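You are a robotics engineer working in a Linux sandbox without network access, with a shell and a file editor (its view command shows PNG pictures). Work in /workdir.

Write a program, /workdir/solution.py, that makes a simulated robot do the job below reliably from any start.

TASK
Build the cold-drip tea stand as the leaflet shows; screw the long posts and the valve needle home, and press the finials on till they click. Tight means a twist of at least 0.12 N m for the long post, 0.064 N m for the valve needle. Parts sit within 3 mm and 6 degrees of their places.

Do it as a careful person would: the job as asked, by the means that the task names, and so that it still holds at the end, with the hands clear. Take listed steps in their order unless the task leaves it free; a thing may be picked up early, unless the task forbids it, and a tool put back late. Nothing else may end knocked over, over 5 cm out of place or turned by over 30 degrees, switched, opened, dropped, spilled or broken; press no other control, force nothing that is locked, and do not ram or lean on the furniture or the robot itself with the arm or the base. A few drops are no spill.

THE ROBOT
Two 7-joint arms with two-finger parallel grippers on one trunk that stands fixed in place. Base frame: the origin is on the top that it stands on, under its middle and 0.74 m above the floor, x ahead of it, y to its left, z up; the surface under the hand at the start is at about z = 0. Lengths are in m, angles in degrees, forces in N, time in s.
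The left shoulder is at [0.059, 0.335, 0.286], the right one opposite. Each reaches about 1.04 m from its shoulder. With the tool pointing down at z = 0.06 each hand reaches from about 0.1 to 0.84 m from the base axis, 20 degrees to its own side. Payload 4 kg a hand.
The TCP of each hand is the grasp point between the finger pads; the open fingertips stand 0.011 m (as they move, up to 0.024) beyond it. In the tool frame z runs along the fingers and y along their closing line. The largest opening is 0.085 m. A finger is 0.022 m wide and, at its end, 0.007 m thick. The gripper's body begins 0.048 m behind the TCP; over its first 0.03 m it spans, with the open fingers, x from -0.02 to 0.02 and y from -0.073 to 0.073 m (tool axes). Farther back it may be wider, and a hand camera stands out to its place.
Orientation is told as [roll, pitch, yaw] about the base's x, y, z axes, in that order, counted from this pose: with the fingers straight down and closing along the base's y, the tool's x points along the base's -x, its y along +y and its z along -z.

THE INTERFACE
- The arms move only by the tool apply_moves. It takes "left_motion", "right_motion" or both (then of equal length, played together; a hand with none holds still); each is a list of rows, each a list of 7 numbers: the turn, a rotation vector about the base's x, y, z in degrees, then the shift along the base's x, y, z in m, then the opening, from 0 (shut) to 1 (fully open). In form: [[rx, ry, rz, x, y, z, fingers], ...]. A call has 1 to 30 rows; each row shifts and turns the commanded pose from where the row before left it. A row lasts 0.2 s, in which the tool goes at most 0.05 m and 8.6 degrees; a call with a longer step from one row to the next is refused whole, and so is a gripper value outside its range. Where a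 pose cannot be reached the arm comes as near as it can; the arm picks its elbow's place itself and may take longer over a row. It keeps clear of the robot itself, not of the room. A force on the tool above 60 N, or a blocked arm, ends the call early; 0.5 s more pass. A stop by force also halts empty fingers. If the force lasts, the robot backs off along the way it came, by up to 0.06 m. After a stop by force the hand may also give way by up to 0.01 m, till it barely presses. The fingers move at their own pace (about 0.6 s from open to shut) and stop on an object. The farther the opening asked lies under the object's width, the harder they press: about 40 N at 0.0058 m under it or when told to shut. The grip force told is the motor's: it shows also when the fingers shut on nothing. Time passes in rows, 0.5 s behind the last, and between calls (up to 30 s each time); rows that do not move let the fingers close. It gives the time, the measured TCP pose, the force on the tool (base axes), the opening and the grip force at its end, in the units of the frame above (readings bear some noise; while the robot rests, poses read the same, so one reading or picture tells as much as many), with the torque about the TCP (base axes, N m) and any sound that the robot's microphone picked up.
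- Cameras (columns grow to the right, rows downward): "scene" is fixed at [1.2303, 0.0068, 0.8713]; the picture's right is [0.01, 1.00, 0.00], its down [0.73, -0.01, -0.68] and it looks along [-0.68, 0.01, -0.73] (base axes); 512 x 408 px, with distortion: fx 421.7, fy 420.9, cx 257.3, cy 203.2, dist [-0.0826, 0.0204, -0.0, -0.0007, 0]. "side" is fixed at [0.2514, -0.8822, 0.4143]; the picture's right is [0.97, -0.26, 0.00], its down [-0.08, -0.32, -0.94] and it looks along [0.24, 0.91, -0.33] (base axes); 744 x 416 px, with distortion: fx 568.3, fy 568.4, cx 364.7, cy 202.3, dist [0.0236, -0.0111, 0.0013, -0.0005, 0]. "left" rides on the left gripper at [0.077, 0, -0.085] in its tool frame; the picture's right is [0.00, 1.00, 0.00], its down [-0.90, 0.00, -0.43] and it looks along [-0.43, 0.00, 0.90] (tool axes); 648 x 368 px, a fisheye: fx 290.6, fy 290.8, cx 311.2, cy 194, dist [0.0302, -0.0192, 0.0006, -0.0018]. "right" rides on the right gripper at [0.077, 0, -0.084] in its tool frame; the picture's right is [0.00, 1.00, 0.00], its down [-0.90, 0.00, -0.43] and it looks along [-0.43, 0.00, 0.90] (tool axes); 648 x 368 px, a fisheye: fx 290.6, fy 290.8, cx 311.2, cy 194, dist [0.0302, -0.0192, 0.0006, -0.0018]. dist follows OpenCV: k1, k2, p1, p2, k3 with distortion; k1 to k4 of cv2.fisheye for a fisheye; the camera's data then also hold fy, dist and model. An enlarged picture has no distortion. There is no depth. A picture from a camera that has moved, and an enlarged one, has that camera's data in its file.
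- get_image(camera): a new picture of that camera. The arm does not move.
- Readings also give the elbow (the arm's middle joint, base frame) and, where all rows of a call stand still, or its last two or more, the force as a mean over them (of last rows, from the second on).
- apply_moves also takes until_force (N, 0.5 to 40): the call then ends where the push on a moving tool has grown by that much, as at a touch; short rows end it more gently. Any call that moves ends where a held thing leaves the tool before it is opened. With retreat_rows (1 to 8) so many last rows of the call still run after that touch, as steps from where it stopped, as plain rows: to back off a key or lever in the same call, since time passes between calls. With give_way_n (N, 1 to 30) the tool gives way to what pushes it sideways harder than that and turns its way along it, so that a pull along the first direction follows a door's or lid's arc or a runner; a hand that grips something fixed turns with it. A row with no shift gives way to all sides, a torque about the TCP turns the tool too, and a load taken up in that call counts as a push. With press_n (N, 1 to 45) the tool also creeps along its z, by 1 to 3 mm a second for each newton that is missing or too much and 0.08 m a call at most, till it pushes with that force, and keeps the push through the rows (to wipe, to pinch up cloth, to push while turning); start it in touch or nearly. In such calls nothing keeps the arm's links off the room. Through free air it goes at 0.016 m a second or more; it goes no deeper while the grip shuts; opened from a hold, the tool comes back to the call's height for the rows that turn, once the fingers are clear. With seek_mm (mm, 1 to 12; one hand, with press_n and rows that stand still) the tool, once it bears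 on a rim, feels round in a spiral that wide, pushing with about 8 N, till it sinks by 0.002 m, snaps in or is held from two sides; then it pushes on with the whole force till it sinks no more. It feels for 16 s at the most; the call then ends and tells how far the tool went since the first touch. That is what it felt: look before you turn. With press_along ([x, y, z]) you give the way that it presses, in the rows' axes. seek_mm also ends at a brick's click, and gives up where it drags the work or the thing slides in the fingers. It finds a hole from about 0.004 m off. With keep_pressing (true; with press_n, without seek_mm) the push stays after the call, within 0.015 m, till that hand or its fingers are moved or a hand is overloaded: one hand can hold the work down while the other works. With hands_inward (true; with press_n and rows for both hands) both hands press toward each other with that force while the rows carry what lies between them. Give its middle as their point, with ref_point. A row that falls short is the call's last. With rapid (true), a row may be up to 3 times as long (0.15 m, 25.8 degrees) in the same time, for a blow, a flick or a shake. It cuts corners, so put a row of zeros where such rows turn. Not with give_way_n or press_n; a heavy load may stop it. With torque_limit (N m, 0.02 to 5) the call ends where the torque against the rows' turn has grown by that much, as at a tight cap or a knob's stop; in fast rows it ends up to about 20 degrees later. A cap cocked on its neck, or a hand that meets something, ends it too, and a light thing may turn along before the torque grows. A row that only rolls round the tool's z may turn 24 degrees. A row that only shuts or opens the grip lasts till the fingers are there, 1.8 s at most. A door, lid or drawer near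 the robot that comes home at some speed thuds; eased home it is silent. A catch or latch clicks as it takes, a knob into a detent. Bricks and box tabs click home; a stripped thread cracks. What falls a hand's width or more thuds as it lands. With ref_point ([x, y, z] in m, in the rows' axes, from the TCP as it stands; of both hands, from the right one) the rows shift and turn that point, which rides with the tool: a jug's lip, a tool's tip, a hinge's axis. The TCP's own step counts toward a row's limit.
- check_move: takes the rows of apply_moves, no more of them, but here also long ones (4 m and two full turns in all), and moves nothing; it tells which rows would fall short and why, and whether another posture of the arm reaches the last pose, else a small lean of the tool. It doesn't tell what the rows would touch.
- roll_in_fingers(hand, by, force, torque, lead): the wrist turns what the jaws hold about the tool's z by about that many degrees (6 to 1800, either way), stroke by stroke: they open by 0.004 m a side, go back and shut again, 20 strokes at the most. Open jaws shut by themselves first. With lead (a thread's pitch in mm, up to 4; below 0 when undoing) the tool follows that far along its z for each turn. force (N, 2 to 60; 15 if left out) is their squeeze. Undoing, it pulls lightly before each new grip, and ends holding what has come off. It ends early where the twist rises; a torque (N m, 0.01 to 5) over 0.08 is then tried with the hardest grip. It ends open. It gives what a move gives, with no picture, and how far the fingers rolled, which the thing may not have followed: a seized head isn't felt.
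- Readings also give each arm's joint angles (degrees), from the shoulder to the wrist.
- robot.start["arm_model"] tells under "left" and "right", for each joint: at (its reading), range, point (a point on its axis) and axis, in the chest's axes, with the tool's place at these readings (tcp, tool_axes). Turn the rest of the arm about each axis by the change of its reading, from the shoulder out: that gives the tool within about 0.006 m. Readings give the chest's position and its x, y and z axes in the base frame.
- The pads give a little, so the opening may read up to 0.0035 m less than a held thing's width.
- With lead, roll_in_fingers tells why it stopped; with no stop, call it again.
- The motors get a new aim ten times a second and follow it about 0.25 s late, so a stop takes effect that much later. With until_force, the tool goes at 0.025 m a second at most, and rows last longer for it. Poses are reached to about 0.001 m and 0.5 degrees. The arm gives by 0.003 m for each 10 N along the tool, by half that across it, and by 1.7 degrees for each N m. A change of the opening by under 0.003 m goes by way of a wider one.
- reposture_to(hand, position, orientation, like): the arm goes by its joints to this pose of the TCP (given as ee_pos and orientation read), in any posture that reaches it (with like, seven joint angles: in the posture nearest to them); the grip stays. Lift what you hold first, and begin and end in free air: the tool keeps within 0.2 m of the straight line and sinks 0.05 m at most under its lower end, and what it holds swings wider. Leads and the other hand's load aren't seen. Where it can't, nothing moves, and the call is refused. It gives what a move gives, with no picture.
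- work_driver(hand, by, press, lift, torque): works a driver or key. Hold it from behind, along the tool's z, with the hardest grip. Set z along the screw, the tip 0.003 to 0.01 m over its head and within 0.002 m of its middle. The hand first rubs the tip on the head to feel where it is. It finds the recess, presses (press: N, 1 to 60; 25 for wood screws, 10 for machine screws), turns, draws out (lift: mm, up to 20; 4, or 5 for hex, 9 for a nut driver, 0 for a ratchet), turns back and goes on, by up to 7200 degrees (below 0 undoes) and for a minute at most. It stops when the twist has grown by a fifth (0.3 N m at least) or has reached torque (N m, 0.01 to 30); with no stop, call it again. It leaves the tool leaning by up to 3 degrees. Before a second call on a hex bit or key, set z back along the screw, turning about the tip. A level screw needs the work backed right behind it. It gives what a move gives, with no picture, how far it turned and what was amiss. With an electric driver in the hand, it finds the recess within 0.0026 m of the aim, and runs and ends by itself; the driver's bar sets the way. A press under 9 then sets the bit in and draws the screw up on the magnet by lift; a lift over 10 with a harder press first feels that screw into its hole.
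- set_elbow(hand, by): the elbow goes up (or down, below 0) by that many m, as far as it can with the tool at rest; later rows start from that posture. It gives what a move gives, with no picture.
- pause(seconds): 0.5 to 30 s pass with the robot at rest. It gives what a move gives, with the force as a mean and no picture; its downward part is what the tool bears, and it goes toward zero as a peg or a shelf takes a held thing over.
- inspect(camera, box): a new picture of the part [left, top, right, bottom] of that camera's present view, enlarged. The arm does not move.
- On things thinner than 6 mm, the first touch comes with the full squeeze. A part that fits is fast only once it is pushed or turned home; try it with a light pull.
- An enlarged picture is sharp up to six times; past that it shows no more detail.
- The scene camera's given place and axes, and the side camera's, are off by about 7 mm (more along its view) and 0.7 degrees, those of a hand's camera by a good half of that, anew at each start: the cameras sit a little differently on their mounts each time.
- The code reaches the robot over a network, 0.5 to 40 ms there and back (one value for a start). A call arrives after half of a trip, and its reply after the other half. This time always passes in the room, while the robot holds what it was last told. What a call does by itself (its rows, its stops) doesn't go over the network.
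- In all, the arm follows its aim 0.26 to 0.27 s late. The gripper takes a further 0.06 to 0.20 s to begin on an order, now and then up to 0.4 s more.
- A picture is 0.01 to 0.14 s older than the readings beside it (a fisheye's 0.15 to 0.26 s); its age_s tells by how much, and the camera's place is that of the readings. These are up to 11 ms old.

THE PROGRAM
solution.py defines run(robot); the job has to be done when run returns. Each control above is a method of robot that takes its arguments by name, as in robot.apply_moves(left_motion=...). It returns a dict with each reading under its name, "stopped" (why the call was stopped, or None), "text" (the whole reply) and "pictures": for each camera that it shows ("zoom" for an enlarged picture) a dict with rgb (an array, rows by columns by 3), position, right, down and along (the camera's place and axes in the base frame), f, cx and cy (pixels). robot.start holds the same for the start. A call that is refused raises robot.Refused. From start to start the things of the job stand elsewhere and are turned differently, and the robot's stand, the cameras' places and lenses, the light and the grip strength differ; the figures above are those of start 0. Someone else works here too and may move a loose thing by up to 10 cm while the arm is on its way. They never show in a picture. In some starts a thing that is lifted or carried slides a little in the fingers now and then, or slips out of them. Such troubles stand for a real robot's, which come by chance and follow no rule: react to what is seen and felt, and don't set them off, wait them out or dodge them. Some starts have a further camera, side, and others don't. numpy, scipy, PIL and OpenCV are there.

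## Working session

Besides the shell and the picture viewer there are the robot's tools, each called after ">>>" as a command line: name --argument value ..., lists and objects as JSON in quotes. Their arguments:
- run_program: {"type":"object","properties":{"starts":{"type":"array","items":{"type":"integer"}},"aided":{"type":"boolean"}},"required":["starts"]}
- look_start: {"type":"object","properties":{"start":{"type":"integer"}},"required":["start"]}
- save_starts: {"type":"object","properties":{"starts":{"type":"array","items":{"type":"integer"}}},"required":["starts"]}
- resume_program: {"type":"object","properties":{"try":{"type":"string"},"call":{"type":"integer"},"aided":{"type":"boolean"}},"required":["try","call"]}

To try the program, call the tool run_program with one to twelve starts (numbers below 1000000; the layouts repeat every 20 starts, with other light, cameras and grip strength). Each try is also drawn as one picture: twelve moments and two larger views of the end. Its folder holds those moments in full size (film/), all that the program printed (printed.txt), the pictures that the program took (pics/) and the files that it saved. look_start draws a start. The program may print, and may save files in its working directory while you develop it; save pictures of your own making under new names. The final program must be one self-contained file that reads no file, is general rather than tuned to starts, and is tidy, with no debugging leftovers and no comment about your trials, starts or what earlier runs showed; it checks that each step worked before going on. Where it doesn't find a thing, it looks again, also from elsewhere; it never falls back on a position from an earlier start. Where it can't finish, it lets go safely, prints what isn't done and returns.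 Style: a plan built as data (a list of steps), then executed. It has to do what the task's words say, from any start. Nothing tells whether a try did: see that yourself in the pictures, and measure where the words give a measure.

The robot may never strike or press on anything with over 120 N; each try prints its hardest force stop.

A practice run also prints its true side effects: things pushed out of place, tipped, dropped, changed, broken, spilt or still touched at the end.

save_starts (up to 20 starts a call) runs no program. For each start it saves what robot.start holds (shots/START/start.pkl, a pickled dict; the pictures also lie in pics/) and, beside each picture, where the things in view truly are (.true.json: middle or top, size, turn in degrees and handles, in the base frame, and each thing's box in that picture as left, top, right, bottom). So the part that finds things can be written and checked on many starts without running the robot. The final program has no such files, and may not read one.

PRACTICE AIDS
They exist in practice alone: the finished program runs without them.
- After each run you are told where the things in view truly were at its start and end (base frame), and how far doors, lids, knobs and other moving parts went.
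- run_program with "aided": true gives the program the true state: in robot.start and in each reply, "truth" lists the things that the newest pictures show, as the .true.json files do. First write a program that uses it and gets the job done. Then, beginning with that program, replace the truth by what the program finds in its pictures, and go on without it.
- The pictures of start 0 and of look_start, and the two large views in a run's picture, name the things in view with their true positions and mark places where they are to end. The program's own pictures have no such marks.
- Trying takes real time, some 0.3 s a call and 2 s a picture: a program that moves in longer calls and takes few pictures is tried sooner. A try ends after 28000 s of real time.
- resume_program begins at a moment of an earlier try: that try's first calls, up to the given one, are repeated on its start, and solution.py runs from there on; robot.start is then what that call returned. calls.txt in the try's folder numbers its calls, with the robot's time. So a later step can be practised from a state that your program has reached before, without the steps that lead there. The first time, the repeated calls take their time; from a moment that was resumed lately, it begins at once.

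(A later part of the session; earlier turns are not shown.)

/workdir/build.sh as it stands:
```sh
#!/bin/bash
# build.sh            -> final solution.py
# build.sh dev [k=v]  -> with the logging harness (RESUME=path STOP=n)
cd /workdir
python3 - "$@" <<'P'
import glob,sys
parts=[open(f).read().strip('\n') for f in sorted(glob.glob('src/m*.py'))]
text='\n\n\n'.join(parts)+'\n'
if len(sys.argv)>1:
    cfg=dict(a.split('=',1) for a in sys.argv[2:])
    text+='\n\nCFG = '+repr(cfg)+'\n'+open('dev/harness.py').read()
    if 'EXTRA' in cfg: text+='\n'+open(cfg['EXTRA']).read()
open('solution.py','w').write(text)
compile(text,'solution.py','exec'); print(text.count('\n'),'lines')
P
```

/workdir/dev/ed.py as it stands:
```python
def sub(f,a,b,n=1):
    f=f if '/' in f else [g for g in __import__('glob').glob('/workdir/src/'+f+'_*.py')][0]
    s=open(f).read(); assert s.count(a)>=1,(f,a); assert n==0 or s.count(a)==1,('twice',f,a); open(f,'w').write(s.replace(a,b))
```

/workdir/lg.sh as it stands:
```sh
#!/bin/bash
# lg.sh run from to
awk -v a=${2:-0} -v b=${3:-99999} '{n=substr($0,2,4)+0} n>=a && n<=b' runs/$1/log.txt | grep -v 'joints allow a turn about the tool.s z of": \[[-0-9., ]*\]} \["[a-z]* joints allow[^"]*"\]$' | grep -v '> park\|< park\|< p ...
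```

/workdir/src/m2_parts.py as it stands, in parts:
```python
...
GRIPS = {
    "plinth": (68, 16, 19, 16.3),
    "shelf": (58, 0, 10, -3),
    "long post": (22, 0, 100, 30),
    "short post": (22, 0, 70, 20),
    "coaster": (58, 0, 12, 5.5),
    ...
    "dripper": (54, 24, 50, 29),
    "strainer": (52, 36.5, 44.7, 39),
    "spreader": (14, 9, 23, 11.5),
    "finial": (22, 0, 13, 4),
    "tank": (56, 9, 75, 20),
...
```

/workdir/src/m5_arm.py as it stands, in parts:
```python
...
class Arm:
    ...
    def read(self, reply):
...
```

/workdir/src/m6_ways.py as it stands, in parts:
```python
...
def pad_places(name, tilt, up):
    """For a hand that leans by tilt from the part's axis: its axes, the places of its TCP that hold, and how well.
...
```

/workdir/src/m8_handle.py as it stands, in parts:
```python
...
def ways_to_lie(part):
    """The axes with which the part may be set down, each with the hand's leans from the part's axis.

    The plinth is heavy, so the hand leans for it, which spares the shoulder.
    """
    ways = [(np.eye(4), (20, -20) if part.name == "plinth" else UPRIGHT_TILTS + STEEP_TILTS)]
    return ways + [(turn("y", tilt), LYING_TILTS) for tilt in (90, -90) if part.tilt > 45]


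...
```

```bash
cd /workdir; pgrep -af "fake.py"; cat /tmp/f0.txt /tmp/f1.txt; awk 'length>120{print FILENAME": "FNR}' src/*.py; grep -n "felt = " src/m9_build.py
```

```text
0 views 6 c3 c3 c3 c3 long :L long :L coast:L20 (down T0) coast:L beake:L shelf:L dripp:L strai:L20 sprea:L short:L short:L shelf:R finia:L finia:L tank:L needl:L20 needl:L lid:L | robot 703s calls 314 pics 76 rep 1 q7 -96..97 cpu 22s
finial: no hand can take it
finial: no hand can take it
finial: no hand can take it
finial: no hand can take it
finial: no hand can take it
finial: no hand can take it
finial: no hand can take it
1 views 6 c3 c3 c3 c3 long :L long :L coast:R beake:R shelf:R dripp:L10 strai:L sprea:L short:L short:R-60 (down T0) short:R shelf:L FAILED finial | robot 625s calls 256 pics 77 rep 7 q7 -103..96 cpu 922s
2 views 6 c3 c3 c3 c3 long :L long :L coast:L30 (down T0) coast:L beake:L10 shelf:L dripp:L strai:L sprea:L10 short:L short:L shelf:R finia:L finia:L-10 tank:L needl:L20 needl:L lid:R30 | robot 729s calls 321 pics 79 rep 3 q7 -100..97 cpu 27s
3 views 6 c3 c3 c3 c3 long :L long :L coast:L beake:L shelf:L dripp:L30 strai:L sprea:L short:L short:R shelf:R finia:L finia:R-10 tank:L30 needl:L20 needl:L lid:L10 | robot 723s calls 312 pics 77 rep 4 q7 -104..98 cpu 21s
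4 views 6 c3 c3 c3 c3 long :L long :L coast:L beake:L shelf:L dripp:L10 strai:L sprea:L short:R short:L-90 (down T90) short:L-60 (down T0) short:L shelf:L finia:L finia:L tank:L20 needl:L20 needl:L lid:R20 | robot 783s calls 338 pics 87 rep 4 q7 -98..97 cpu 41s
5 views 6 c3 c3 c3 c3 long :L long :L coast:L beake:R shelf:R dripp:L10 strai:L-20 sprea:L short:L short:L shelf:L finia:L finia:L tank:L needl:L20 needl:L lid:L20 | robot 692s calls 307 pics 77 rep 2 q7 -103..97 cpu 21s
6 views 6 c3 c3 c3 c3 long :L long :L coast:L beake:L shelf:L dripp:L strai:L sprea:L short:L-90 (down T90) short:R-60 (down T0) short:L short:L-90 (down T90) short:R-60 (down T0) short:L shelf:L finia:L finia:L tank:L-90 (down T90) tank:R60 (down T0) tank:L needl:L20 needl:L lid:R30 | robot 948s calls 402 pics 107 rep 7 q7 -99..97 cpu 67s
plinth: no hand can take it
plinth: no hand can take it
plinth: no hand can take it
plinth: no hand can take it
plinth: no hand can take it
plinth: no hand can take it
plinth: no hand can take it
7 views 6 c3 c3 FAILED plinth | robot 191s calls 54 pics 30 rep 4 q7 0..0 cpu 39s
8 views 6 c3 c3 c3 c3 long :R long :L coast:L beake:L shelf:R dripp:L strai:L sprea:L-10 short:L short:L-10 shelf:R finia:R finia:L-10 tank:L needl:L lid:L | robot 701s calls 307 pics 72 rep 5 q7 -102..97 cpu 18s
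9 views 6 c3 c3 c3 c3 long :L long :L coast:L40 (down T0) coast:L beake:R shelf:R dripp:L strai:L sprea:L10 short:L10 short:L-90 (down T90) short:L60 (down T0) short:R shelf:L finia:L finia:R tank:R needl:L20 needl:L lid:L20 | robot 837s calls 357 pics 89 rep 5 q7 -107..97 cpu 61s
10 views 6 c3 c3 c3 c3 long :L long :L coast:L beake:R shelf:R dripp:L strai:R sprea:L short:L short:L-90 (down T90) short:L60 (down T0) short:R shelf:L finia:L-30 finia:L tank:L needl:L10 needl:L lid:L10 | robot 776s calls 339 pics 84 rep 3 q7 -102..97 cpu 49s
341:        felt = {SEATED: 0.25 < sure <= SURE, THREADED: sure > 0.25, FAST: True}.get(job.stage)
```

```bash
cd /workdir && cat > /tmp/p.py <<'E'
exec(open('/workdir/dev/lib.py').read())
for low in (1.5,2.5,3,4):
    GRIPS['finial']=(22,0,13,low); pad_places.cache_clear()
    print('finial',low,[(t,len(pad_places('finial',t,(0,0,1.))[1]),round(float(max(pad_places('finial',t,(0,0,1.))[2],default=0)),2)) for t in (0,20,30,40,50,60,70)])
for t in (0,10,15,20,30):
    ax,tcp,m=pad_places('plinth',t,(0,0,1.)); print('plinth',t,len(tcp),m.max(initial=-9),tcp[m.argmax()] if len(m) else '')
E
python3 /tmp/p.py
```

```text
finial 1.5 [(0, 180, 0.76), (20, 108, 0.54), (30, 69, 0.5), (40, 44, 0.4), (50, 46, 0.4), (60, 47, 0.42), (70, 50, 0.4)]
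finial 2.5 [(0, 144, 0.62), (20, 72, 0.4), (30, 41, 0.34), (40, 44, 0.4), (50, 25, 0.25), (60, 25, 0.27), (70, 50, 0.4)]
finial 3 [(0, 144, 0.62), (20, 72, 0.4), (30, 41, 0.34), (40, 24, 0.24), (50, 25, 0.25), (60, 25, 0.27), (70, 24, 0.26)]
finial 4 [(0, 108, 0.51), (20, 40, 0.27), (30, 21, 0.19), (40, 24, 0.24), (50, 11, 0.15), (60, 10, 0.16), (70, 24, 0.26)]
plinth 0 24 0.5333333483333325 [0.     0.     0.0336]
plinth 10 1 0.11613593543131828 [-0.0054  0.      0.0355]
plinth 15 1 0.15161012946217167 [-0.0041  0.      0.0358]
plinth 20 0 -9.0 
plinth 30 0 -9.0 
```

```bash
cd /workdir && cat > /tmp/e.py <<'E'
exec(open('/workdir/dev/ed.py').read())
sub('m2','(22, 0, 13, 4)','(22, 0, 13, 2.5)')
sub('m8','(20, -20) if part.name == "plinth"','(15, -15) if part.name == "plinth"')
E
python3 /tmp/e.py
(OMP_NUM_THREADS=1 timeout 400 python3 dev/fake.py 1 7 > /tmp/f0.txt 2>&1 &); OMP_NUM_THREADS=1 timeout 400 python3 dev/fake.py 11 15 19 > /tmp/f1.txt 2>&1; cat /tmp/f0.txt /tmp/f1.txt
```

```text
1 views 6 c3 c3 c3 c3 long :L long :L coast:R beake:R shelf:R dripp:L10 strai:L sprea:L short:L short:R-60 (down T0) short:R shelf:L finia:R60 (down T0) finia:L finia:R tank:L20 needl:L20 needl:L lid:L20 | robot 775s calls 337 pics 84 rep 2 q7 -103..97 cpu 43s
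7 views 6 c3 c3 plint:R15 (down T0) c3 c3 long :R long :L coast:R beake:R shelf:R dripp:L strai:L10 sprea:L short:R short:R shelf:R finia:L10 finia:L tank:L needl:L20 needl:R lid:L30 | robot 806s calls 337 pics 82 rep 7 q7 -98..96 cpu 25s
11 views 6 c3 c3 c3 c3 long :L long :L coast:L beake:R20 shelf:R dripp:L strai:L sprea:L60 (down T0) sprea:R short:L short:L10 shelf:L finia:L-135 (down T90) finia:R60 (down T0) finia:L finia:L tank:L needl:L20 needl:L lid:L30 | robot 841s calls 359 pics 92 rep 8 q7 -103..97 cpu 50s
15 views 6 c3 c3 c3 c3 long :R long :R coast:L30 (down T0) coast:L beake:L shelf:R dripp:L-10 strai:L sprea:L-10 short:R short:L shelf:R finia:R finia:R-135 (down T90) finia:R60 (down T0) finia:L tank:L needl:L lid:L-10 | robot 803s calls 348 pics 87 rep 3 q7 -103..97 cpu 35s
strainer: no hand can take it
strainer: no hand can take it
strainer: no hand can take it
strainer: no hand can take it
strainer: no hand can take it
strainer: no hand can take it
strainer: no hand can take it
19 views 6 c3 c3 c3 c3 long :L long :L coast:L30 (down T0) coast:L beake:R shelf:R dripp:L FAILED strainer | robot 470s calls 191 pics 59 rep 3 q7 -103..96 cpu 268s
```

```bash
cd /workdir && cat > /tmp/e.py <<'E'
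exec(open('/workdir/dev/ed.py').read())
sub('m2','44.7, 39)','44.7, 38)')
E
python3 /tmp/e.py
(OMP_NUM_THREADS=1 timeout 500 python3 dev/fake.py 5 12 13 14  > /tmp/f0.txt 2>&1 &); OMP_NUM_THREADS=1 timeout 500 python3 dev/fake.py 19 16 17 18 > /tmp/f1.txt 2>&1; sleep 5; cat /tmp/f0.txt /tmp/f1.txt
```

```text
5 views 6 c3 c3 c3 c3 long :L long :L coast:L beake:R shelf:R dripp:L10 strai:L30 sprea:L short:L short:L shelf:L finia:L finia:L tank:L needl:L20 needl:L lid:L20 | robot 690s calls 309 pics 77 rep 3 q7 -103..97 cpu 20s
12 views 6 c3 c3 c3 c3 long :L long :R coast:L beake:R shelf:R dripp:L-10 strai:L sprea:L short:L short:R shelf:R finia:R finia:R tank:L needl:L lid:L | robot 695s calls 305 pics 72 rep 3 q7 -102..97 cpu 18s
13 views 6 c3 c3 c3 c3 long :L long :L coast:R beake:L-20 shelf:L dripp:L-20 strai:L30 sprea:L-30 short:L short:L shelf:R finia:L finia:R tank:L10 needl:L20 needl:L lid:L | robot 733s calls 314 pics 77 rep 4 q7 -102..97 cpu 22s
14 views 6 c3 c3 c3 c3 long :R long :L coast:L10 (down T0) coast:L beake:L shelf:L dripp:L strai:L20 sprea:L short:L short:R shelf:R finia:L finia:L tank:L needl:L10 needl:L lid:L30 | robot 714s calls 317 pics 76 rep 4 q7 -98..97 cpu 24s
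19 views 6 c3 c3 c3 c3 long :L long :L coast:L30 (down T0) coast:L beake:R shelf:R dripp:L strai:L50 (down T0) strai:L sprea:L short:L short:L-90 (down T90) short:L-70 (down T0) short:R shelf:R finia:L finia:L-135 (down T90) finia:L-110 (down T90) finia:R60 (down T0) finia:R tank:L needl:L20 needl:L lid:L20 | robot 947s calls 405 pics 106 rep 6 q7 -103..97 cpu 141s
16 views 6 c3 c3 c3 c3 long :L long :L coast:L beake:R shelf:R dripp:L strai:L sprea:L30 short:L short:L shelf:L finia:L finia:L tank:L needl:L20 needl:L lid:L30 | robot 685s calls 305 pics 74 rep 3 q7 -103..97 cpu 22s
17 views 6 c3 c3 c3 c3 long :L long :L coast:L beake:L shelf:L dripp:L strai:R sprea:L10 short:L short:L shelf:R finia:L finia:L tank:L needl:L10 needl:L lid:L20 | robot 691s calls 308 pics 74 rep 3 q7 -103..97 cpu 19s
18 views 6 c3 c3 c3 c3 long :L long :L coast:L20 (down T0) coast:L beake:L shelf:L dripp:L20 strai:L sprea:L short:L short:R70 (down T0) short:L shelf:R finia:L finia:L-20 tank:L needl:L20 needl:L lid:L | robot 759s calls 332 pics 81 rep 4 q7 -97..97 cpu 30s
```

```bash
cd /workdir && (OMP_NUM_THREADS=1 timeout 570 python3 dev/t4.py 0 1 2 3 4 5 6 7 8 9  > /tmp/f0.txt 2>&1 &); OMP_NUM_THREADS=1 timeout 560 python3 dev/t4.py 10 11 12 13 14 15 16 17 18 19 > /tmp/f1.txt 2>&1; sleep 15; cat /tmp/f0.txt /tmp/f1.txt
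```

```text
0: | 70 61 67 75 73 51 72 59 54 57 60 52 35 64 65 79 67 14s 149MB
1: [finial e3 T0/94 s0.59] | 71 78 75 76 74 47 77 75 71 65 69 69 51 58 58 73 59 11s 155MB
2: | 71 78 83 71 69 43 81 81 78 54 67 68 56 55 57 73 58 11s 157MB
3: | 72 79 79 37 78 46 75 73 68 55 53 66 54 59 51 68 64 17s 158MB
4: [short post e20 T60/90 s0.40] | 63 67 76 66 73 55 84 79 74 61 69 60 39 73 54 66 76 10s 158MB
5: [finial e3 T160/0 s0.61] | 74 75 80 52 74 38 76 67 55 59 66 61 62 21 50 60 72 14s 159MB
6: [tank e15 T91/90 s0.26] | 69 78 75 53 70 48 77 70 59 55 69 65 45 66 26 66 59 13s 159MB
7: | 72 74 76 42 73 27 65 70 68 48 44 66 56 53 51 85 67 13s 159MB
8: | 72 76 76 84 76 53 76 81 79 65 80 61 66 66 62 71 67 7s 159MB
9: | 71 75 78 68 70 48 57 79 62 67 68 62 60 62 52 83 65 11s 159MB
10: [spreader e7 T0/0 s0.46] [long post e5 T0/0 s0.56] | 52 75 79 50 45 53 60 71 56 58 45 74 59 54 51 62 61 23s 149MB
11: | 66 75 76 69 41 42 76 74 67 54 64 53 53 67 44 62 44 16s 156MB
12: | 65 63 66 70 81 55 77 73 71 61 81 58 49 68 49 55 41 13s 158MB
13: | 69 63 64 49 67 49 74 62 55 55 72 57 48 60 53 71 57 18s 158MB
14: | 72 62 60 58 69 53 53 68 64 46 72 65 47 47 56 60 47 16s 159MB
15: [finial e3 T0/180 s0.68] | 64 55 53 65 75 44 60 77 76 62 84 53 51 61 63 67 65 14s 159MB
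16: | 64 65 69 58 62 44 81 69 75 45 62 52 46 61 50 62 52 16s 160MB
17: | 72 74 75 50 57 53 75 69 56 57 67 56 55 68 49 73 50 16s 160MB
18: | 71 77 64 62 70 49 75 79 74 50 77 52 52 54 62 69 51 16s 160MB
19: [finial e3 T0/158 s0.71] | 69 73 79 79 69 53 79 77 74 56 64 39 33 54 56 71 68 13s 160MB
```

```bash
cd /workdir && cp -r src src_018 && ./build.sh dev TROUBLES=8 CLOCK=1800
```

```text
2410 lines
```

>>> run_program --starts '[123,124,125,127,129,130,131,133,135,139]' --aided true

```text
start 123: the program ran to its end; ended at 800 s after 474 calls; force stops 0; side effects: none; picture: runs/018_start123/film.png
truly, at the start (base frame, m): stand plinth middle [0.403, 0.027, 0.024], turned 36.0 degrees; cork coaster middle [0.742, 0.151, 0.016], turned 135.0 degrees; white beaker middle [0.48, -0.08, 0.042], turned -165.0 degrees; stand shelf middle [0.371, -0.18, 0.025], turned 45.0 degrees; short post middle [0.158, -0.076, 0.044], turned 111.0 degrees; stand shelf middle [0.433, -0.243, 0.025], turned 45.0 degrees; short post middle [0.626, -0.139, 0.044], turned 169.0 degrees; green dripper middle [0.815, 0.281, 0.029], turned -152.0 degrees; leaf strainer middle [0.577, 0.358, 0.023], turned 9.0 degrees; red spreader middle [0.687, 0.262, 0.022], turned 30.0 degrees; water tank middle [0.82, 0.105, 0.048], turned -162.0 degrees; tank lid middle [0.769, 0.354, 0.008], turned 24.0 degrees; long post middle [0.202, -0.131, 0.07], turned 45.0 degrees; brass finial middle [0.272, -0.17, 0.02], turned 81.0 degrees; long post middle [0.251, -0.081, 0.07], turned 45.0 degrees; brass finial middle [0.511, -0.011, 0.02], turned 59.0 degrees
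truly, at the end (base frame, m): stand plinth middle [0.405, 0.028, 0.024], turned 36.0 degrees; cork coaster middle [0.743, 0.151, 0.016], turned 135.0 degrees; white beaker middle [0.48, -0.08, 0.042], turned -165.0 degrees; stand shelf middle [0.371, -0.18, 0.025], turned 45.0 degrees; short post middle [0.158, -0.076, 0.044], turned 111.0 degrees; stand shelf middle [0.434, -0.242, 0.025], turned 45.0 degrees; short post middle [0.626, -0.139, 0.044], turned 169.0 degrees; green dripper middle [0.815, 0.281, 0.029], turned -152.0 degrees; leaf strainer middle [0.577, 0.358, 0.023], turned 9.0 degrees; red spreader middle [0.687, 0.262, 0.022], turned 30.0 degrees; water tank middle [0.741, 0.084, 0.048], turned -154.0 degrees; tank lid middle [0.769, 0.354, 0.008], turned 24.0 degrees; long post middle [0.344, -0.015, 0.086], turned 60.0 degrees; brass finial middle [0.272, -0.17, 0.02], turned 81.0 degrees; long post middle [0.465, 0.072, 0.086], turned 55.0 degrees; brass finial middle [0.511, -0.011, 0.02], turned 59.0 degrees
[374] coaster: the fingers met something
[389] coaster: the fingers met something
[403] coaster: the fingers met something
[429] coaster: the fingers met something
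[443] coaster: the fingers met something
[457] coaster: the fingers met something
[471] coaster: the fingers met something
[471] Not done: coaster, beaker, shelf, dripper, strainer, spreader, short post, short post, shelf, finial, finial, tank, needle, lid
clock 800 calls 474 cpu 121 mem 212

start 124: the program ran to its end; ended at 1262 s after 702 calls; force stops 0; side effects: none; picture: runs/018_start124/film.png
truly, at the start (base frame, m): stand plinth middle [0.505, 0.127, 0.024], turned -144.0 degrees; cork coaster middle [0.716, 0.256, 0.016], turned -57.0 degrees; white beaker middle [0.59, 0.008, 0.042], turned -111.0 degrees; stand shelf middle [0.371, -0.18, 0.025], turned 45.0 degrees; short post middle [0.149, -0.207, 0.011], turned -45.0 degrees; stand shelf middle [0.433, -0.243, 0.025], turned 45.0 degrees; short post middle [0.581, -0.178, 0.044], turned 67.0 degrees; green dripper middle [0.769, 0.358, 0.025], turned -17.0 degrees; leaf strainer middle [0.663, 0.053, 0.033], turned -142.0 degrees; red spreader middle [0.576, 0.37, 0.012], turned -91.0 degrees; water tank middle [0.807, 0.151, 0.048], turned 1.0 degrees; tank lid middle [0.689, -0.064, 0.016], turned 74.0 degrees; long post middle [0.202, -0.131, 0.07], turned 45.0 degrees; brass finial middle [0.171, -0.051, 0.01], turned 37.0 degrees; long post middle [0.251, -0.081, 0.07], turned 45.0 degrees; brass finial middle [0.142, -0.103, 0.01], turned 161.0 degrees
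truly, at the end (base frame, m): stand plinth middle [0.504, 0.127, 0.024], turned -144.0 degrees; cork coaster middle [0.505, 0.127, 0.032], turned -32.0 degrees; white beaker middle [0.506, 0.126, 0.07], turned -117.0 degrees; stand shelf middle [0.504, 0.127, 0.131], turned 35.0 degrees; short post middle [0.443, 0.083, 0.18], turned 165.0 degrees; stand shelf middle [0.504, 0.128, 0.211], turned 36.0 degrees; short post middle [0.565, 0.171, 0.18], turned 75.0 degrees; green dripper middle [0.505, 0.126, 0.137], turned -16.0 degrees; leaf strainer middle [0.506, 0.126, 0.149], turned -148.0 degrees; red spreader middle [0.506, 0.126, 0.177], turned -97.0 degrees; water tank middle [0.504, 0.129, 0.245], turned 17.0 degrees; tank lid middle [0.503, 0.128, 0.284], turned 108.0 degrees; long post middle [0.443, 0.083, 0.086], turned 56.0 degrees; brass finial middle [0.565, 0.171, 0.226], turned 37.0 degrees; long post middle [0.565, 0.171, 0.086], turned 52.0 degrees; brass finial middle [0.443, 0.083, 0.226], turned -130.0 degrees
[256] strainer: it slipped out of the fingers
[429] finial: it slipped out of the fingers
[566] tank: it slipped out of the fingers
[700] The stand is built.
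clock 1262 calls 702 cpu 130 mem 190

start 125: the program ran to its end; ended at 1117 s after 643 calls; force stops 0; side effects: none; picture: runs/018_start125/film.png
truly, at the start (base frame, m): stand plinth middle [0.486, 0.051, 0.024], turned 46.0 degrees; cork coaster middle [0.687, 0.049, 0.016], turned -11.0 degrees; white beaker middle [0.617, -0.093, 0.042], turned 127.0 degrees; stand shelf middle [0.377, -0.184, 0.025], turned 46.0 degrees; short post middle [0.593, 0.014, 0.054], turned 29.0 degrees; stand shelf middle [0.44, -0.245, 0.025], turned 46.0 degrees; short post middle [0.363, -0.044, 0.054], turned 66.0 degrees; green dripper middle [0.724, 0.177, 0.035], turned 45.0 degrees; leaf strainer middle [0.612, 0.436, 0.022], turned -125.0 degrees; red spreader middle [0.547, 0.215, 0.022], turned 71.0 degrees; water tank middle [0.621, 0.178, 0.048], turned -43.0 degrees; tank lid middle [0.808, 0.147, 0.018], turned 161.0 degrees; long post middle [0.206, -0.138, 0.07], turned 46.0 degrees; brass finial middle [0.128, -0.196, 0.01], turned 88.0 degrees; long post middle [0.255, -0.087, 0.07], turned 46.0 degrees; brass finial middle [0.318, 0.012, 0.02], turned 68.0 degrees
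truly, at the end (base frame, m): stand plinth middle [0.485, 0.052, 0.024], turned 46.0 degrees; cork coaster middle [0.486, 0.052, 0.032], turned -25.0 degrees; white beaker middle [0.485, 0.051, 0.07], turned 152.0 degrees; stand shelf middle [0.486, 0.052, 0.131], turned 46.0 degrees; short post middle [0.433, -0.002, 0.18], turned 32.0 degrees; stand shelf middle [0.486, 0.052, 0.211], turned 46.0 degrees; short post middle [0.538, 0.106, 0.18], turned 100.0 degrees; green dripper middle [0.486, 0.053, 0.137], turned 43.0 degrees; leaf strainer middle [0.487, 0.054, 0.149], turned 124.0 degrees; red spreader middle [0.487, 0.054, 0.177], turned 73.0 degrees; water tank middle [0.487, 0.053, 0.245], turned -35.0 degrees; tank lid middle [0.488, 0.053, 0.284], turned 148.0 degrees; long post middle [0.433, -0.003, 0.086], turned 56.0 degrees; brass finial middle [0.538, 0.106, 0.226], turned 89.0 degrees; long post middle [0.537, 0.106, 0.086], turned 59.0 degrees; brass finial middle [0.433, -0.002, 0.226], turned 85.0 degrees
[208] beaker: the fingers did not close on it
[378] shelf: it slipped out of the fingers
[519] tank: it slipped out of the fingers
[640] The stand is built.
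clock 1117 calls 643 cpu 89 mem 174

start 127: the program ran to its end; ended at 472 s after 390 calls; force stops 0; side effects: none; picture: runs/018_start127/film.png
truly, at the start (base frame, m): stand plinth middle [0.702, 0.019, 0.024], turned 41.0 degrees; cork coaster middle [0.585, -0.161, 0.016], turned 134.0 degrees; white beaker middle [0.42, 0.086, 0.042], turned -15.0 degrees; stand shelf middle [0.371, -0.18, 0.025], turned 45.0 degrees; short post middle [0.583, 0.068, 0.054], turned 100.0 degrees; stand shelf middle [0.433, -0.243, 0.025], turned 45.0 degrees; short post middle [0.375, -0.045, 0.054], turned 117.0 degrees; green dripper middle [0.624, 0.402, 0.025], turned -161.0 degrees; leaf strainer middle [0.75, 0.365, 0.023], turned -108.0 degrees; red spreader middle [0.592, 0.237, 0.022], turned 20.0 degrees; water tank middle [0.669, 0.197, 0.048], turned 126.0 degrees; tank lid middle [0.831, 0.258, 0.014], turned -161.0 degrees; long post middle [0.202, -0.131, 0.07], turned 45.0 degrees; brass finial middle [0.121, -0.173, 0.01], turned -88.0 degrees; long post middle [0.251, -0.081, 0.07], turned 45.0 degrees; brass finial middle [0.109, -0.109, 0.01], turned 34.0 degrees
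truly, at the end (base frame, m): stand plinth middle [0.702, 0.019, 0.024], turned 41.0 degrees; cork coaster middle [0.585, -0.161, 0.016], turned 134.0 degrees; white beaker middle [0.42, 0.086, 0.042], turned -15.0 degrees; stand shelf middle [0.371, -0.18, 0.025], turned 45.0 degrees; short post middle [0.583, 0.068, 0.054], turned 100.0 degrees; stand shelf middle [0.433, -0.243, 0.025], turned 45.0 degrees; short post middle [0.375, -0.045, 0.054], turned 117.0 degrees; green dripper middle [0.624, 0.402, 0.025], turned -161.0 degrees; leaf strainer middle [0.75, 0.365, 0.023], turned -108.0 degrees; red spreader middle [0.592, 0.237, 0.022], turned 20.0 degrees; water tank middle [0.669, 0.197, 0.048], turned 126.0 degrees; tank lid middle [0.831, 0.258, 0.014], turned -161.0 degrees; long post middle [0.202, -0.131, 0.07], turned 45.0 degrees; brass finial middle [0.121, -0.173, 0.01], turned -88.0 degrees; long post middle [0.251, -0.081, 0.07], turned 45.0 degrees; brass finial middle [0.109, -0.109, 0.01], turned 34.0 degrees
[53] plinth: the fingers did not close on it
[91] plinth: it is not to be seen
[150] plinth: it is not to be seen
[210] plinth: it is not to be seen
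[269] plinth: it is not to be seen
[328] plinth: it is not to be seen
[388] plinth: it is not to be seen
[388] Not done: plinth, long post, long post, coaster, beaker, shelf, dripper, strainer, spreader, short post, short post, shelf, finial, finial, tank, needle, lid
clock 472 calls 390 cpu 76 mem 169

start 129: the program ran to its end; ended at 1153 s after 608 calls; force stops 0; side effects: none; picture: runs/018_start129/film.png
truly, at the start (base frame, m): stand plinth middle [0.484, 0.053, 0.024], turned 45.0 degrees; cork coaster middle [0.775, 0.03, 0.016], turned 35.0 degrees; white beaker middle [0.582, -0.138, 0.042], turned 77.0 degrees; stand shelf middle [0.371, -0.18, 0.025], turned 45.0 degrees; short post middle [0.244, -0.292, 0.011], turned 134.0 degrees; stand shelf middle [0.433, -0.243, 0.025], turned 45.0 degrees; short post middle [0.378, -0.025, 0.054], turned 164.0 degrees; green dripper middle [0.639, 0.175, 0.035], turned 7.0 degrees; leaf strainer middle [0.419, 0.124, 0.033], turned 130.0 degrees; red spreader middle [0.769, 0.341, 0.012], turned 118.0 degrees; water tank middle [0.602, -0.002, 0.048], turned -142.0 degrees; tank lid middle [0.819, 0.165, 0.018], turned -17.0 degrees; long post middle [0.202, -0.131, 0.07], turned 45.0 degrees; brass finial middle [0.153, -0.211, 0.01], turned -51.0 degrees; long post middle [0.251, -0.081, 0.07], turned 45.0 degrees; brass finial middle [0.465, -0.098, 0.02], turned -134.0 degrees
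truly, at the end (base frame, m): stand plinth middle [0.484, 0.053, 0.024], turned 45.0 degrees; cork coaster middle [0.485, 0.053, 0.032], turned -35.0 degrees; white beaker middle [0.484, 0.054, 0.07], turned 109.0 degrees; stand shelf middle [0.484, 0.053, 0.211], turned 45.0 degrees; short post middle [0.431, 0.0, 0.18], turned -34.0 degrees; stand shelf middle [0.484, 0.053, 0.131], turned 45.0 degrees; short post middle [0.537, 0.107, 0.18], turned 137.0 degrees; green dripper middle [0.484, 0.053, 0.137], turned 8.0 degrees; leaf strainer middle [0.484, 0.054, 0.149], turned 133.0 degrees; red spreader middle [0.485, 0.053, 0.177], turned 116.0 degrees; water tank middle [0.483, 0.052, 0.245], turned -141.0 degrees; tank lid middle [0.483, 0.052, 0.284], turned -26.0 degrees; long post middle [0.432, 0.0, 0.086], turned 90.0 degrees; brass finial middle [0.537, 0.107, 0.226], turned -57.0 degrees; long post middle [0.537, 0.107, 0.086], turned 51.0 degrees; brass finial middle [0.431, 0.0, 0.226], turned -138.0 degrees
[204] coaster: it slipped out of the fingers
[605] The stand is built.
clock 1153 calls 608 cpu 116 mem 173

start 130: the program ran to its end; ended at 1109 s after 591 calls; force stops 0; side effects: none; picture: runs/018_start130/film.png
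truly, at the start (base frame, m): stand plinth middle [0.484, 0.053, 0.024], turned 45.0 degrees; cork coaster middle [0.74, 0.11, 0.016], turned -78.0 degrees; white beaker middle [0.605, -0.118, 0.042], turned -162.0 degrees; stand shelf middle [0.371, -0.18, 0.025], turned 45.0 degrees; short post middle [0.129, -0.197, 0.011], turned -42.0 degrees; stand shelf middle [0.433, -0.243, 0.025], turned 45.0 degrees; short post middle [0.477, 0.177, 0.054], turned 28.0 degrees; green dripper middle [0.565, 0.346, 0.025], turned 110.0 degrees; leaf strainer middle [0.653, -0.038, 0.033], turned -85.0 degrees; red spreader middle [0.68, 0.36, 0.022], turned 130.0 degrees; water tank middle [0.687, 0.258, 0.048], turned -96.0 degrees; tank lid middle [0.777, 0.332, 0.008], turned 101.0 degrees; long post middle [0.202, -0.131, 0.07], turned 45.0 degrees; brass finial middle [0.405, -0.066, 0.02], turned -131.0 degrees; long post middle [0.251, -0.081, 0.07], turned 45.0 degrees; brass finial middle [0.578, 0.001, 0.02], turned 111.0 degrees
truly, at the end (base frame, m): stand plinth middle [0.485, 0.052, 0.024], turned 45.0 degrees; cork coaster middle [0.484, 0.051, 0.032], turned -73.0 degrees; white beaker middle [0.486, 0.05, 0.07], turned -131.0 degrees; stand shelf middle [0.485, 0.051, 0.211], turned 45.0 degrees; short post middle [0.432, -0.001, 0.18], turned 106.0 degrees; stand shelf middle [0.486, 0.052, 0.131], turned 45.0 degrees; short post middle [0.538, 0.105, 0.18], turned 26.0 degrees; green dripper middle [0.486, 0.051, 0.137], turned 106.0 degrees; leaf strainer middle [0.486, 0.051, 0.149], turned -83.0 degrees; red spreader middle [0.486, 0.051, 0.177], turned 133.0 degrees; water tank middle [0.484, 0.05, 0.245], turned -98.0 degrees; tank lid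 middle [0.484, 0.05, 0.284], turned 94.0 degrees; long post middle [0.432, -0.001, 0.086], turned 50.0 degrees; brass finial middle [0.538, 0.105, 0.226], turned 174.0 degrees; long post middle [0.538, 0.105, 0.086], turned 49.0 degrees; brass finial middle [0.432, -0.001, 0.226], turned 112.0 degrees
[588] The stand is built.
clock 1109 calls 591 cpu 131 mem 187

start 131: the program ran to its end; ended at 1029 s after 633 calls; force stops 0; side effects: drip cup broken; picture: runs/018_start131/film.png
truly, at the start (base frame, m): stand plinth middle [0.484, 0.053, 0.024], turned 45.0 degrees; cork coaster middle [0.598, 0.008, 0.016], turned -142.0 degrees; white beaker middle [0.736, -0.029, 0.038], turned -148.0 degrees; stand shelf middle [0.371, -0.18, 0.025], turned 45.0 degrees; short post middle [0.392, -0.065, 0.054], turned 7.0 degrees; stand shelf middle [0.433, -0.243, 0.025], turned 45.0 degrees; short post middle [0.533, -0.069, 0.054], turned -78.0 degrees; green dripper middle [0.555, 0.209, 0.035], turned 45.0 degrees; leaf strainer middle [0.684, 0.339, 0.033], turned -7.0 degrees; red spreader middle [0.815, 0.057, 0.017], turned 73.0 degrees; water tank middle [0.668, 0.068, 0.048], turned 59.0 degrees; tank lid middle [0.858, 0.139, 0.018], turned -99.0 degrees; long post middle [0.202, -0.131, 0.07], turned 45.0 degrees; brass finial middle [0.125, -0.079, 0.01], turned 132.0 degrees; long post middle [0.251, -0.081, 0.07], turned 45.0 degrees; brass finial middle [0.307, -0.168, 0.02], turned -138.0 degrees
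truly, at the end (base frame, m): stand plinth middle [0.486, 0.052, 0.024], turned 45.0 degrees; cork coaster middle [0.486, 0.052, 0.032], turned -149.0 degrees; white beaker middle [-10.68, -2.496, -60.764], turned -100.0 degrees; stand shelf middle [0.371, -0.18, 0.025], turned 45.0 degrees; short post middle [0.392, -0.065, 0.054], turned 7.0 degrees; stand shelf middle [0.434, -0.243, 0.025], turned 45.0 degrees; short post middle [0.533, -0.069, 0.054], turned -78.0 degrees; green dripper middle [0.555, 0.209, 0.035], turned 45.0 degrees; leaf strainer middle [0.685, 0.339, 0.033], turned -7.0 degrees; red spreader middle [0.815, 0.057, 0.017], turned 73.0 degrees; water tank middle [0.668, 0.068, 0.048], turned 59.0 degrees; tank lid middle [0.858, 0.139, 0.018], turned -99.0 degrees; long post middle [0.433, -0.001, 0.086], turned 43.0 degrees; brass finial middle [0.125, -0.079, 0.01], turned 132.0 degrees; long post middle [0.539, 0.104, 0.086], turned 52.0 degrees; brass finial middle [0.307, -0.168, 0.02], turned -138.0 degrees
[215] beaker: it slipped out of the fingers
[295] beaker: it is not in its place
[301] beaker: the left arm did not get through (it fell short)
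[382] beaker: it is not in its place
[463] beaker: it is not in its place
[550] beaker: it is not in its place
[631] beaker: it is not in its place
[631] Not done: beaker, shelf, dripper, strainer, spreader, short post, short post, shelf, finial, finial, tank, needle, lid
clock 1029 calls 633 cpu 183 mem 223

start 133: the program ran to its end; ended at 991 s after 532 calls; force stops 0; side effects: none; picture: runs/018_start133/film.png
truly, at the start (base frame, m): stand plinth middle [0.484, 0.053, 0.024], turned 45.0 degrees; cork coaster middle [0.663, -0.05, 0.016], turned 108.0 degrees; white beaker middle [0.745, 0.018, 0.042], turned 146.0 degrees; stand shelf middle [0.371, -0.18, 0.025], turned 45.0 degrees; short post middle [0.115, -0.138, 0.044], turned -82.0 degrees; stand shelf middle [0.433, -0.243, 0.025], turned 45.0 degrees; short post middle [0.483, -0.117, 0.054], turned -19.0 degrees; green dripper middle [0.837, 0.259, 0.025], turned 67.0 degrees; leaf strainer middle [0.847, 0.15, 0.033], turned -38.0 degrees; red spreader middle [0.574, 0.334, 0.016], turned 135.0 degrees; water tank middle [0.742, 0.294, 0.048], turned 92.0 degrees; tank lid middle [0.676, 0.154, 0.018], turned 63.0 degrees; long post middle [0.202, -0.131, 0.07], turned 45.0 degrees; brass finial middle [0.298, -0.283, 0.02], turned -15.0 degrees; long post middle [0.251, -0.081, 0.07], turned 45.0 degrees; brass finial middle [0.569, -0.197, 0.01], turned -127.0 degrees
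truly, at the end (base frame, m): stand plinth middle [0.486, 0.052, 0.024], turned 45.0 degrees; cork coaster middle [0.486, 0.052, 0.032], turned 118.0 degrees; white beaker middle [0.486, 0.051, 0.07], turned 116.0 degrees; stand shelf middle [0.485, 0.052, 0.211], turned 45.0 degrees; short post middle [0.539, 0.105, 0.18], turned -114.0 degrees; stand shelf middle [0.486, 0.052, 0.131], turned 45.0 degrees; short post middle [0.433, -0.002, 0.18], turned -15.0 degrees; green dripper middle [0.487, 0.053, 0.137], turned 60.0 degrees; leaf strainer middle [0.487, 0.054, 0.149], turned -15.0 degrees; red spreader middle [0.487, 0.055, 0.177], turned 94.0 degrees; water tank middle [0.486, 0.052, 0.245], turned 65.0 degrees; tank lid middle [0.486, 0.052, 0.284], turned 54.0 degrees; long post middle [0.433, -0.001, 0.086], turned 51.0 degrees; brass finial middle [0.433, -0.002, 0.228], turned 89.0 degrees; long post middle [0.539, 0.105, 0.086], turned 51.0 degrees; brass finial middle [0.539, 0.105, 0.226], turned -60.0 degrees
[274] spreader: the fingers did not close on it
[290] spreader: the fingers did not close on it
[529] The stand is built.
clock 991 calls 532 cpu 82 mem 170

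start 135: the program ran to its end; ended at 1205 s after 624 calls; force stops 0; side effects: none; picture: runs/018_start135/film.png
truly, at the start (base frame, m): stand plinth middle [0.435, 0.029, 0.024], turned -75.0 degrees; cork coaster middle [0.682, -0.016, 0.014], turned 172.0 degrees; white beaker middle [0.588, -0.047, 0.042], turned -169.0 degrees; stand shelf middle [0.54, -0.215, 0.025], turned 90.0 degrees; short post middle [0.425, -0.299, 0.054], turned -21.0 degrees; stand shelf middle [0.628, -0.215, 0.025], turned 90.0 degrees; short post middle [0.659, 0.078, 0.054], turned -53.0 degrees; green dripper middle [0.348, 0.427, 0.025], turned -124.0 degrees; leaf strainer middle [0.652, 0.166, 0.033], turned 170.0 degrees; red spreader middle [0.302, 0.333, 0.012], turned -164.0 degrees; water tank middle [0.391, 0.2, 0.048], turned -150.0 degrees; tank lid middle [0.383, 0.294, 0.018], turned -53.0 degrees; long post middle [0.385, -0.3, 0.07], turned 90.0 degrees; brass finial middle [0.398, -0.113, 0.02], turned 81.0 degrees; long post middle [0.385, -0.23, 0.07], turned 90.0 degrees; brass finial middle [0.416, -0.372, 0.01], turned 77.0 degrees
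truly, at the end (base frame, m): stand plinth middle [0.434, 0.029, 0.024], turned -75.0 degrees; cork coaster middle [0.433, 0.029, 0.032], turned 126.0 degrees; white beaker middle [0.435, 0.028, 0.07], turned -169.0 degrees; stand shelf middle [0.435, 0.028, 0.131], turned 105.0 degrees; short post middle [0.454, -0.043, 0.18], turned -25.0 degrees; stand shelf middle [0.435, 0.029, 0.211], turned 105.0 degrees; short post middle [0.415, 0.101, 0.18], turned -54.0 degrees; green dripper middle [0.434, 0.027, 0.137], turned -129.0 degrees; leaf strainer middle [0.434, 0.026, 0.149], turned 144.0 degrees; red spreader middle [0.433, 0.026, 0.177], turned -158.0 degrees; water tank middle [0.434, 0.029, 0.245], turned -157.0 degrees; tank lid middle [0.435, 0.029, 0.284], turned -54.0 degrees; long post middle [0.454, -0.043, 0.086], turned 96.0 degrees; brass finial middle [0.454, -0.043, 0.226], turned 105.0 degrees; long post middle [0.415, 0.102, 0.086], turned 96.0 degrees; brass finial middle [0.415, 0.101, 0.226], turned -100.0 degrees
[283] strainer: the fingers did not close on it
[621] The stand is built.
clock 1205 calls 624 cpu 133 mem 167

start 139: the program ran to its end; ended at 1480 s after 836 calls; force stops 0; side effects: drip tank is still touched; picture: runs/018_start139/film.png
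truly, at the start (base frame, m): stand plinth middle [0.484, 0.053, 0.024], turned 45.0 degrees; cork coaster middle [0.846, 0.141, 0.016], turned 115.0 degrees; white beaker middle [0.567, -0.14, 0.042], turned 132.0 degrees; stand shelf middle [0.371, -0.18, 0.025], turned 45.0 degrees; short post middle [0.268, -0.129, 0.054], turned 102.0 degrees; stand shelf middle [0.433, -0.243, 0.025], turned 45.0 degrees; short post middle [0.122, -0.062, 0.011], turned 45.0 degrees; green dripper middle [0.647, 0.192, 0.035], turned 68.0 degrees; leaf strainer middle [0.748, 0.388, 0.022], turned -81.0 degrees; red spreader middle [0.447, 0.161, 0.022], turned 53.0 degrees; water tank middle [0.639, 0.015, 0.048], turned 71.0 degrees; tank lid middle [0.839, 0.295, 0.008], turned -44.0 degrees; long post middle [0.202, -0.131, 0.07], turned 45.0 degrees; brass finial middle [0.342, 0.057, 0.02], turned 149.0 degrees; long post middle [0.251, -0.081, 0.07], turned 45.0 degrees; brass finial middle [0.17, -0.215, 0.01], turned -150.0 degrees
truly, at the end (base frame, m): stand plinth middle [0.484, 0.054, 0.024], turned 45.0 degrees; cork coaster middle [0.484, 0.054, 0.032], turned 26.0 degrees; white beaker middle [0.485, 0.054, 0.07], turned 165.0 degrees; stand shelf middle [0.485, 0.053, 0.211], turned 45.0 degrees; short post middle [0.537, 0.107, 0.18], turned 54.0 degrees; stand shelf middle [0.484, 0.054, 0.131], turned 45.0 degrees; short post middle [0.431, 0.001, 0.18], turned -15.0 degrees; green dripper middle [0.484, 0.054, 0.137], turned 82.0 degrees; leaf strainer middle [0.483, 0.054, 0.149], turned -47.0 degrees; red spreader middle [0.483, 0.054, 0.177], turned 29.0 degrees; water tank middle [0.565, -0.061, 0.048], turned 1.0 degrees; tank lid middle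 [0.839, 0.295, 0.008], turned -44.0 degrees; long post middle [0.431, 0.001, 0.086], turned 45.0 degrees; brass finial middle [0.537, 0.107, 0.226], turned 146.0 degrees; long post middle [0.537, 0.107, 0.086], turned 59.0 degrees; brass finial middle [0.521, -0.042, 0.02], turned 105.0 degrees
[233] beaker: it slipped out of the fingers
[491] short post: it slipped out of the fingers
[684] finial: the fingers met something
[709] finial: the fingers met something
[734] finial: the fingers met something
[760] finial: the fingers met something
[786] finial: the fingers met something
[811] finial: the fingers met something
[836] finial: the fingers met something
n(Logged(robot))
         ~~~~^^^^^^^^^^^^^^^
  File "solution.py", line 2257, in run
    if not builder.carry_out(step):
           ~~~~~~~~~~~~~~~~~^^^^^^
  File "solution.py", line 2389, in carry_out
    ok = _carry_out(s, step)
  File "solution.py", line 2327, in g
    try: r = f(*a, **kw)
             ~^^^^^^^^^^
  File "solution.py", line 1980, in carry_out
    print(f"{step.part}: {trouble}")
    ~~~~~^^^^^^^^^^^^^^^^^^^^^^^^^^^
  File "solution.py", line 2405, in <lambda>
    print = lambda *a, **kw: builtins.print(*a, **kw) if "file" in kw else say(*a)
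                                                                           ~~~^^^^
  File "solution.py", line 2276, in say
    if STATE["said"] > int(CFG.get("TROUBLES", 99)): raise RuntimeError("enough trouble")
                                                     ^^^^^^^^^^^^^^^^^^^^^^^^^^^^^^^^^^^^
RuntimeError: enough trouble

clock 1480 calls 836 cpu 238 mem 184
```

```bash
cd /workdir; for r in 124 125 129 131 139; do echo "=== $r"; W=215 ./lg.sh 018_start$r | grep -B7 "SAY.*slipped" | grep -v "TROUBLE\|> insert\|truth\|extra {'stops\|fit conf" | grep "apply\|SAY\|extra\|confirm"; done
```

```text
=== 124
[ 253 498.4] apply L n2 d[0. 0. 0.] -> [660.6 53.7 71. ] [ 0.4 0.1 -137.2] w51.5 g22 F[ 0.2 -1.6 0.3] Tz0.00 
[ 254 500.5] apply L n8 d[ 0. 0. 65.] -> [659.5 52.9 136.8] [ 0.4 0.1 -137.2] w51.5 g22 F[-0.7 -0.2 0. ] Tz-0.03 
[ 256 502.7] apply L n15 d[-188.3 50.6 100.3] -> [556.1 -74.4 210.4] [ -0.1 0.1 -139.7] w0.0 g13 F[0.1 0.5 0. ] Tz-0.01 STOP  8 (left hand): the held thing left the tool; the commanded pose is now the measured one
[ 256 502.7] extra {'heard': 'thud'} ['heard: thud']
[ 256 502.7] SAY strainer: it slipped out of the fingers
[ 425 778.8] apply L n15 d[ 0.4 -1.6 -66.8] {'until_force': 4.0} -> [171.5 -54. 27.7] [ -0.2 0.4 131.8] w39.9 g0 F[-0.1 0.1 0.9] Tz-0.01 
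[ 426 780.1] apply L n2 d[0. 0. 0.] -> [171.4 -53.9 27.6] [ -0.2 0.4 131.8] w21.9 g22 F[0.1 0.8 0.6] Tz-0.01 
[ 427 782.3] apply L n8 d[ 0. 0. 65.] -> [171.3 -53.5 93.2] [ -0.1 0.4 131.8] w21.9 g21 F[0.1 0.2 0. ] Tz0.02 
[ 429 784.3] apply L n18 d[370.1 256.9 172.4] -> [170.8 -51.7 241.6] [ 0.1 0.4 131.6] w0.0 g17 F[-1.6 1.2 0.1] Tz0.00 STOP  7 (left hand): the held thing left the tool; the commanded pose is now the measured one
[ 429 784.3] SAY finial: it slipped out of the fingers
[ 563 1011.1] apply L n2 d[0. 0. 0.] -> [807.4 150.3 76.9] [ -0.2 20.2 153.6] w55.3 g22 F[-0.2 -1. 3.5] Tz0.00 
[ 564 1013.2] apply L n8 d[ 0. 0. 65.] -> [806.8 149.8 140.3] [ -0.2 20.1 153.5] w55.3 g22 F[ 0.3 -0.2 0.1] Tz0.00 
[ 566 1015.7] apply L n19 d[-337.3 -7. 175.4] -> [714.5 5.7 289.4] [ 0.3 20.1 154.1] w0.0 g16 F[-0.6 -1.1 0.3] Tz0.04 STOP  8 (left hand): the held thing left the tool; the commanded pose is now the measured one
[ 566 1015.7] extra {'heard': 'thud'} ['heard: thud']
[ 566 1015.7] SAY tank: it slipped out of the fingers
=== 125
[ 375 670.3] < confirm right shelf(441.3,-245.3,20.0 h45.6)s0.64 = True
[ 376 673.8] apply R n14 d[ -0.2 -1. -62.7] {'until_force': 4.0} -> [ 441. -247.1 38.8] [ -0.3 0.1 -134.4] w76.4 g0 F[-0.8 0.4 -0.1] Tz0.01 
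[ 377 675.7] apply R n2 d[0. 0. 0.] -> [ 441. -247.1 39. ] [ -0.3 0.1 -134.4] w57.9 g29 F[ 0.8 0.4 -1.5] Tz0.04 
[ 378 678.9] apply R n9 d[ 0. 0. 65.] -> [ 442.6 -246.8 104.1] [ -0.2 0.1 -134.4] w0.1 g23 F[ 0.8 -0.3 -1.2] Tz0.00 STOP  9 (right hand): the held thing left the tool; the commanded pose is now the measured one
[ 378 678.9] SAY shelf: it slipped out of the fingers
[ 516 877.9] < confirm left tank(624.2,178.0,10.0 h-0.0)s0.47 = True
[ 517 881.6] apply L n15 d[ -2.8 4.1 -65.2] {'until_force': 4.0} -> [621.6 180.4 75.8] [ 0.3 0. 106.1] w73.7 g0 F[ 1.3 0.4 -0.8] Tz0.00 
[ 518 883.5] apply L n2 d[0. 0. 0.] -> [621.9 180.5 75.8] [ 0.4 0.1 106.5] w55.3 g29 F[-0.2 -0.3 0. ] Tz0.01 
[ 519 886.4] apply L n8 d[ 0. 0. 65.] -> [621.3 181.2 141.5] [ 0.4 0.1 106.6] w0.0 g24 F[-0.5 -0.5 0.3] Tz-0.01 STOP  8 (left hand): the held thing left the tool; the commanded pose is now the measured one
[ 519 886.4] SAY tank: it slipped out of the fingers
=== 129
[ 201 434.2] apply L n2 d[0. 0. 0.] -> [687.8 19.8 36.2] [-0.1 0.2 55.8] w57.5 g29 F[ 0.6 1.6 -0.4] Tz-0.01 
[ 202 436.3] apply L n8 d[ 0. 0. 65.] -> [687.1 21.2 99.8] [-0.1 0.2 55.8] w57.5 g29 F[-0.1 -1. -0.5] Tz0.02 
[ 204 437.9] apply L n14 d[-203.8 32. -27.6] -> [686. 21. 179.4] [-0.2 -0.1 55.8] w0.0 g23 F[0.5 0.6 0.6] Tz-0.01 STOP  4 (left hand): the held thing left the tool; the commanded pose is now the measured one
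[ 204 437.9] extra {'heard': 'thud'} ['heard: thud']
[ 204 437.9] SAY coaster: it slipped out of the fingers
=== 131
[ 212 435.4] < confirm right beaker(730.2,-24.2,8.4 z=(0.222,-0.218,0.950) h1.1)s0.80 = True
[ 213 439.0] apply R n15 d[ -0.6 2.3 -67. ] {'until_force': 4.0} -> [739.8 -32.9 60. ] [ -15.6 10.1 -168.7] w72.3 g0 F[ 0.6 -0.8 0.1] Tz-0.03 
[ 214 440.9] apply R n2 d[0. 0. 0.] -> [739.9 -33.5 60.4] [ -15.5 10.1 -168.7] w53.6 g43 F[0.1 0.5 0.5] Tz-0.03 
[ 215 443.6] apply R n8 d[ 0. 0. 65.] -> [741.8 -36.2 126.3] [ -15.5 10.4 -168.8] w0.0 g31 F[-0.3 1. -0.4] Tz-0.01 STOP  8 (right hand): the held thing left the tool; the commanded pose is now the measured one
[ 215 443.6] extra {'heard': 'crash'} ['heard: crash']
[ 215 443.6] SAY beaker: it slipped out of the fingers
=== 139
[ 229 474.6] apply R n14 d[ -1.2 0.2 -64.8] {'until_force': 4.0} -> [ 567.8 -139.5 66.2] [ 0.1 0. 168.2] w72.0 g0 F[ 0.1 -0.2 -0.1] Tz-0.02 
[ 230 476.3] apply R n2 d[0. 0. 0.] -> [ 567.7 -139.1 66.3] [ -0.2 -0.1 167.9] w53.2 g27 F[ 0.1 -0.4 0.4] Tz-0.04 
[ 231 478.5] apply R n8 d[ 0. 0. 65.] -> [ 568. -140.1 131.3] [ -0.2 -0.1 167.9] w53.2 g26 F[ 0.3 0. -0.9] Tz0.01 
[ 233 480.5] apply R n14 d[-103.1 190.2 -19.1] -> [531.4 -71.7 206.4] [ -0.2 -0.4 177.2] w0.0 g20 F[0. 0.8 0.8] Tz-0.02 STOP  7 (right hand): the held thing left the tool; the commanded pose is now the measured one
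[ 233 480.5] SAY beaker: it slipped out of the fingers
[ 489 901.6] apply L n8 d[ 0. 0. 65.] -> [316.3 16. 107.4] [ 16.3 18.9 109.8] w21.5 g27 F[ 0.7 -0.1 -0.8] Tz0.02 
[ 491 908.6] apply L n26 d[ 43.5 -17.3 12.7] -> [352.9 -10. 128.1] [ -4.9 -67.7 34.9] w0.2 g21 F[ 0.3 -0.3 -0.3] Tz0.02 STOP  26 (left hand): the held thing left the tool; the commanded pose is now the measured one
[ 491 908.6] extra {'heard': 'thud'} ['heard: thud']
[ 491 908.6] SAY short post: it slipped out of the fingers
```

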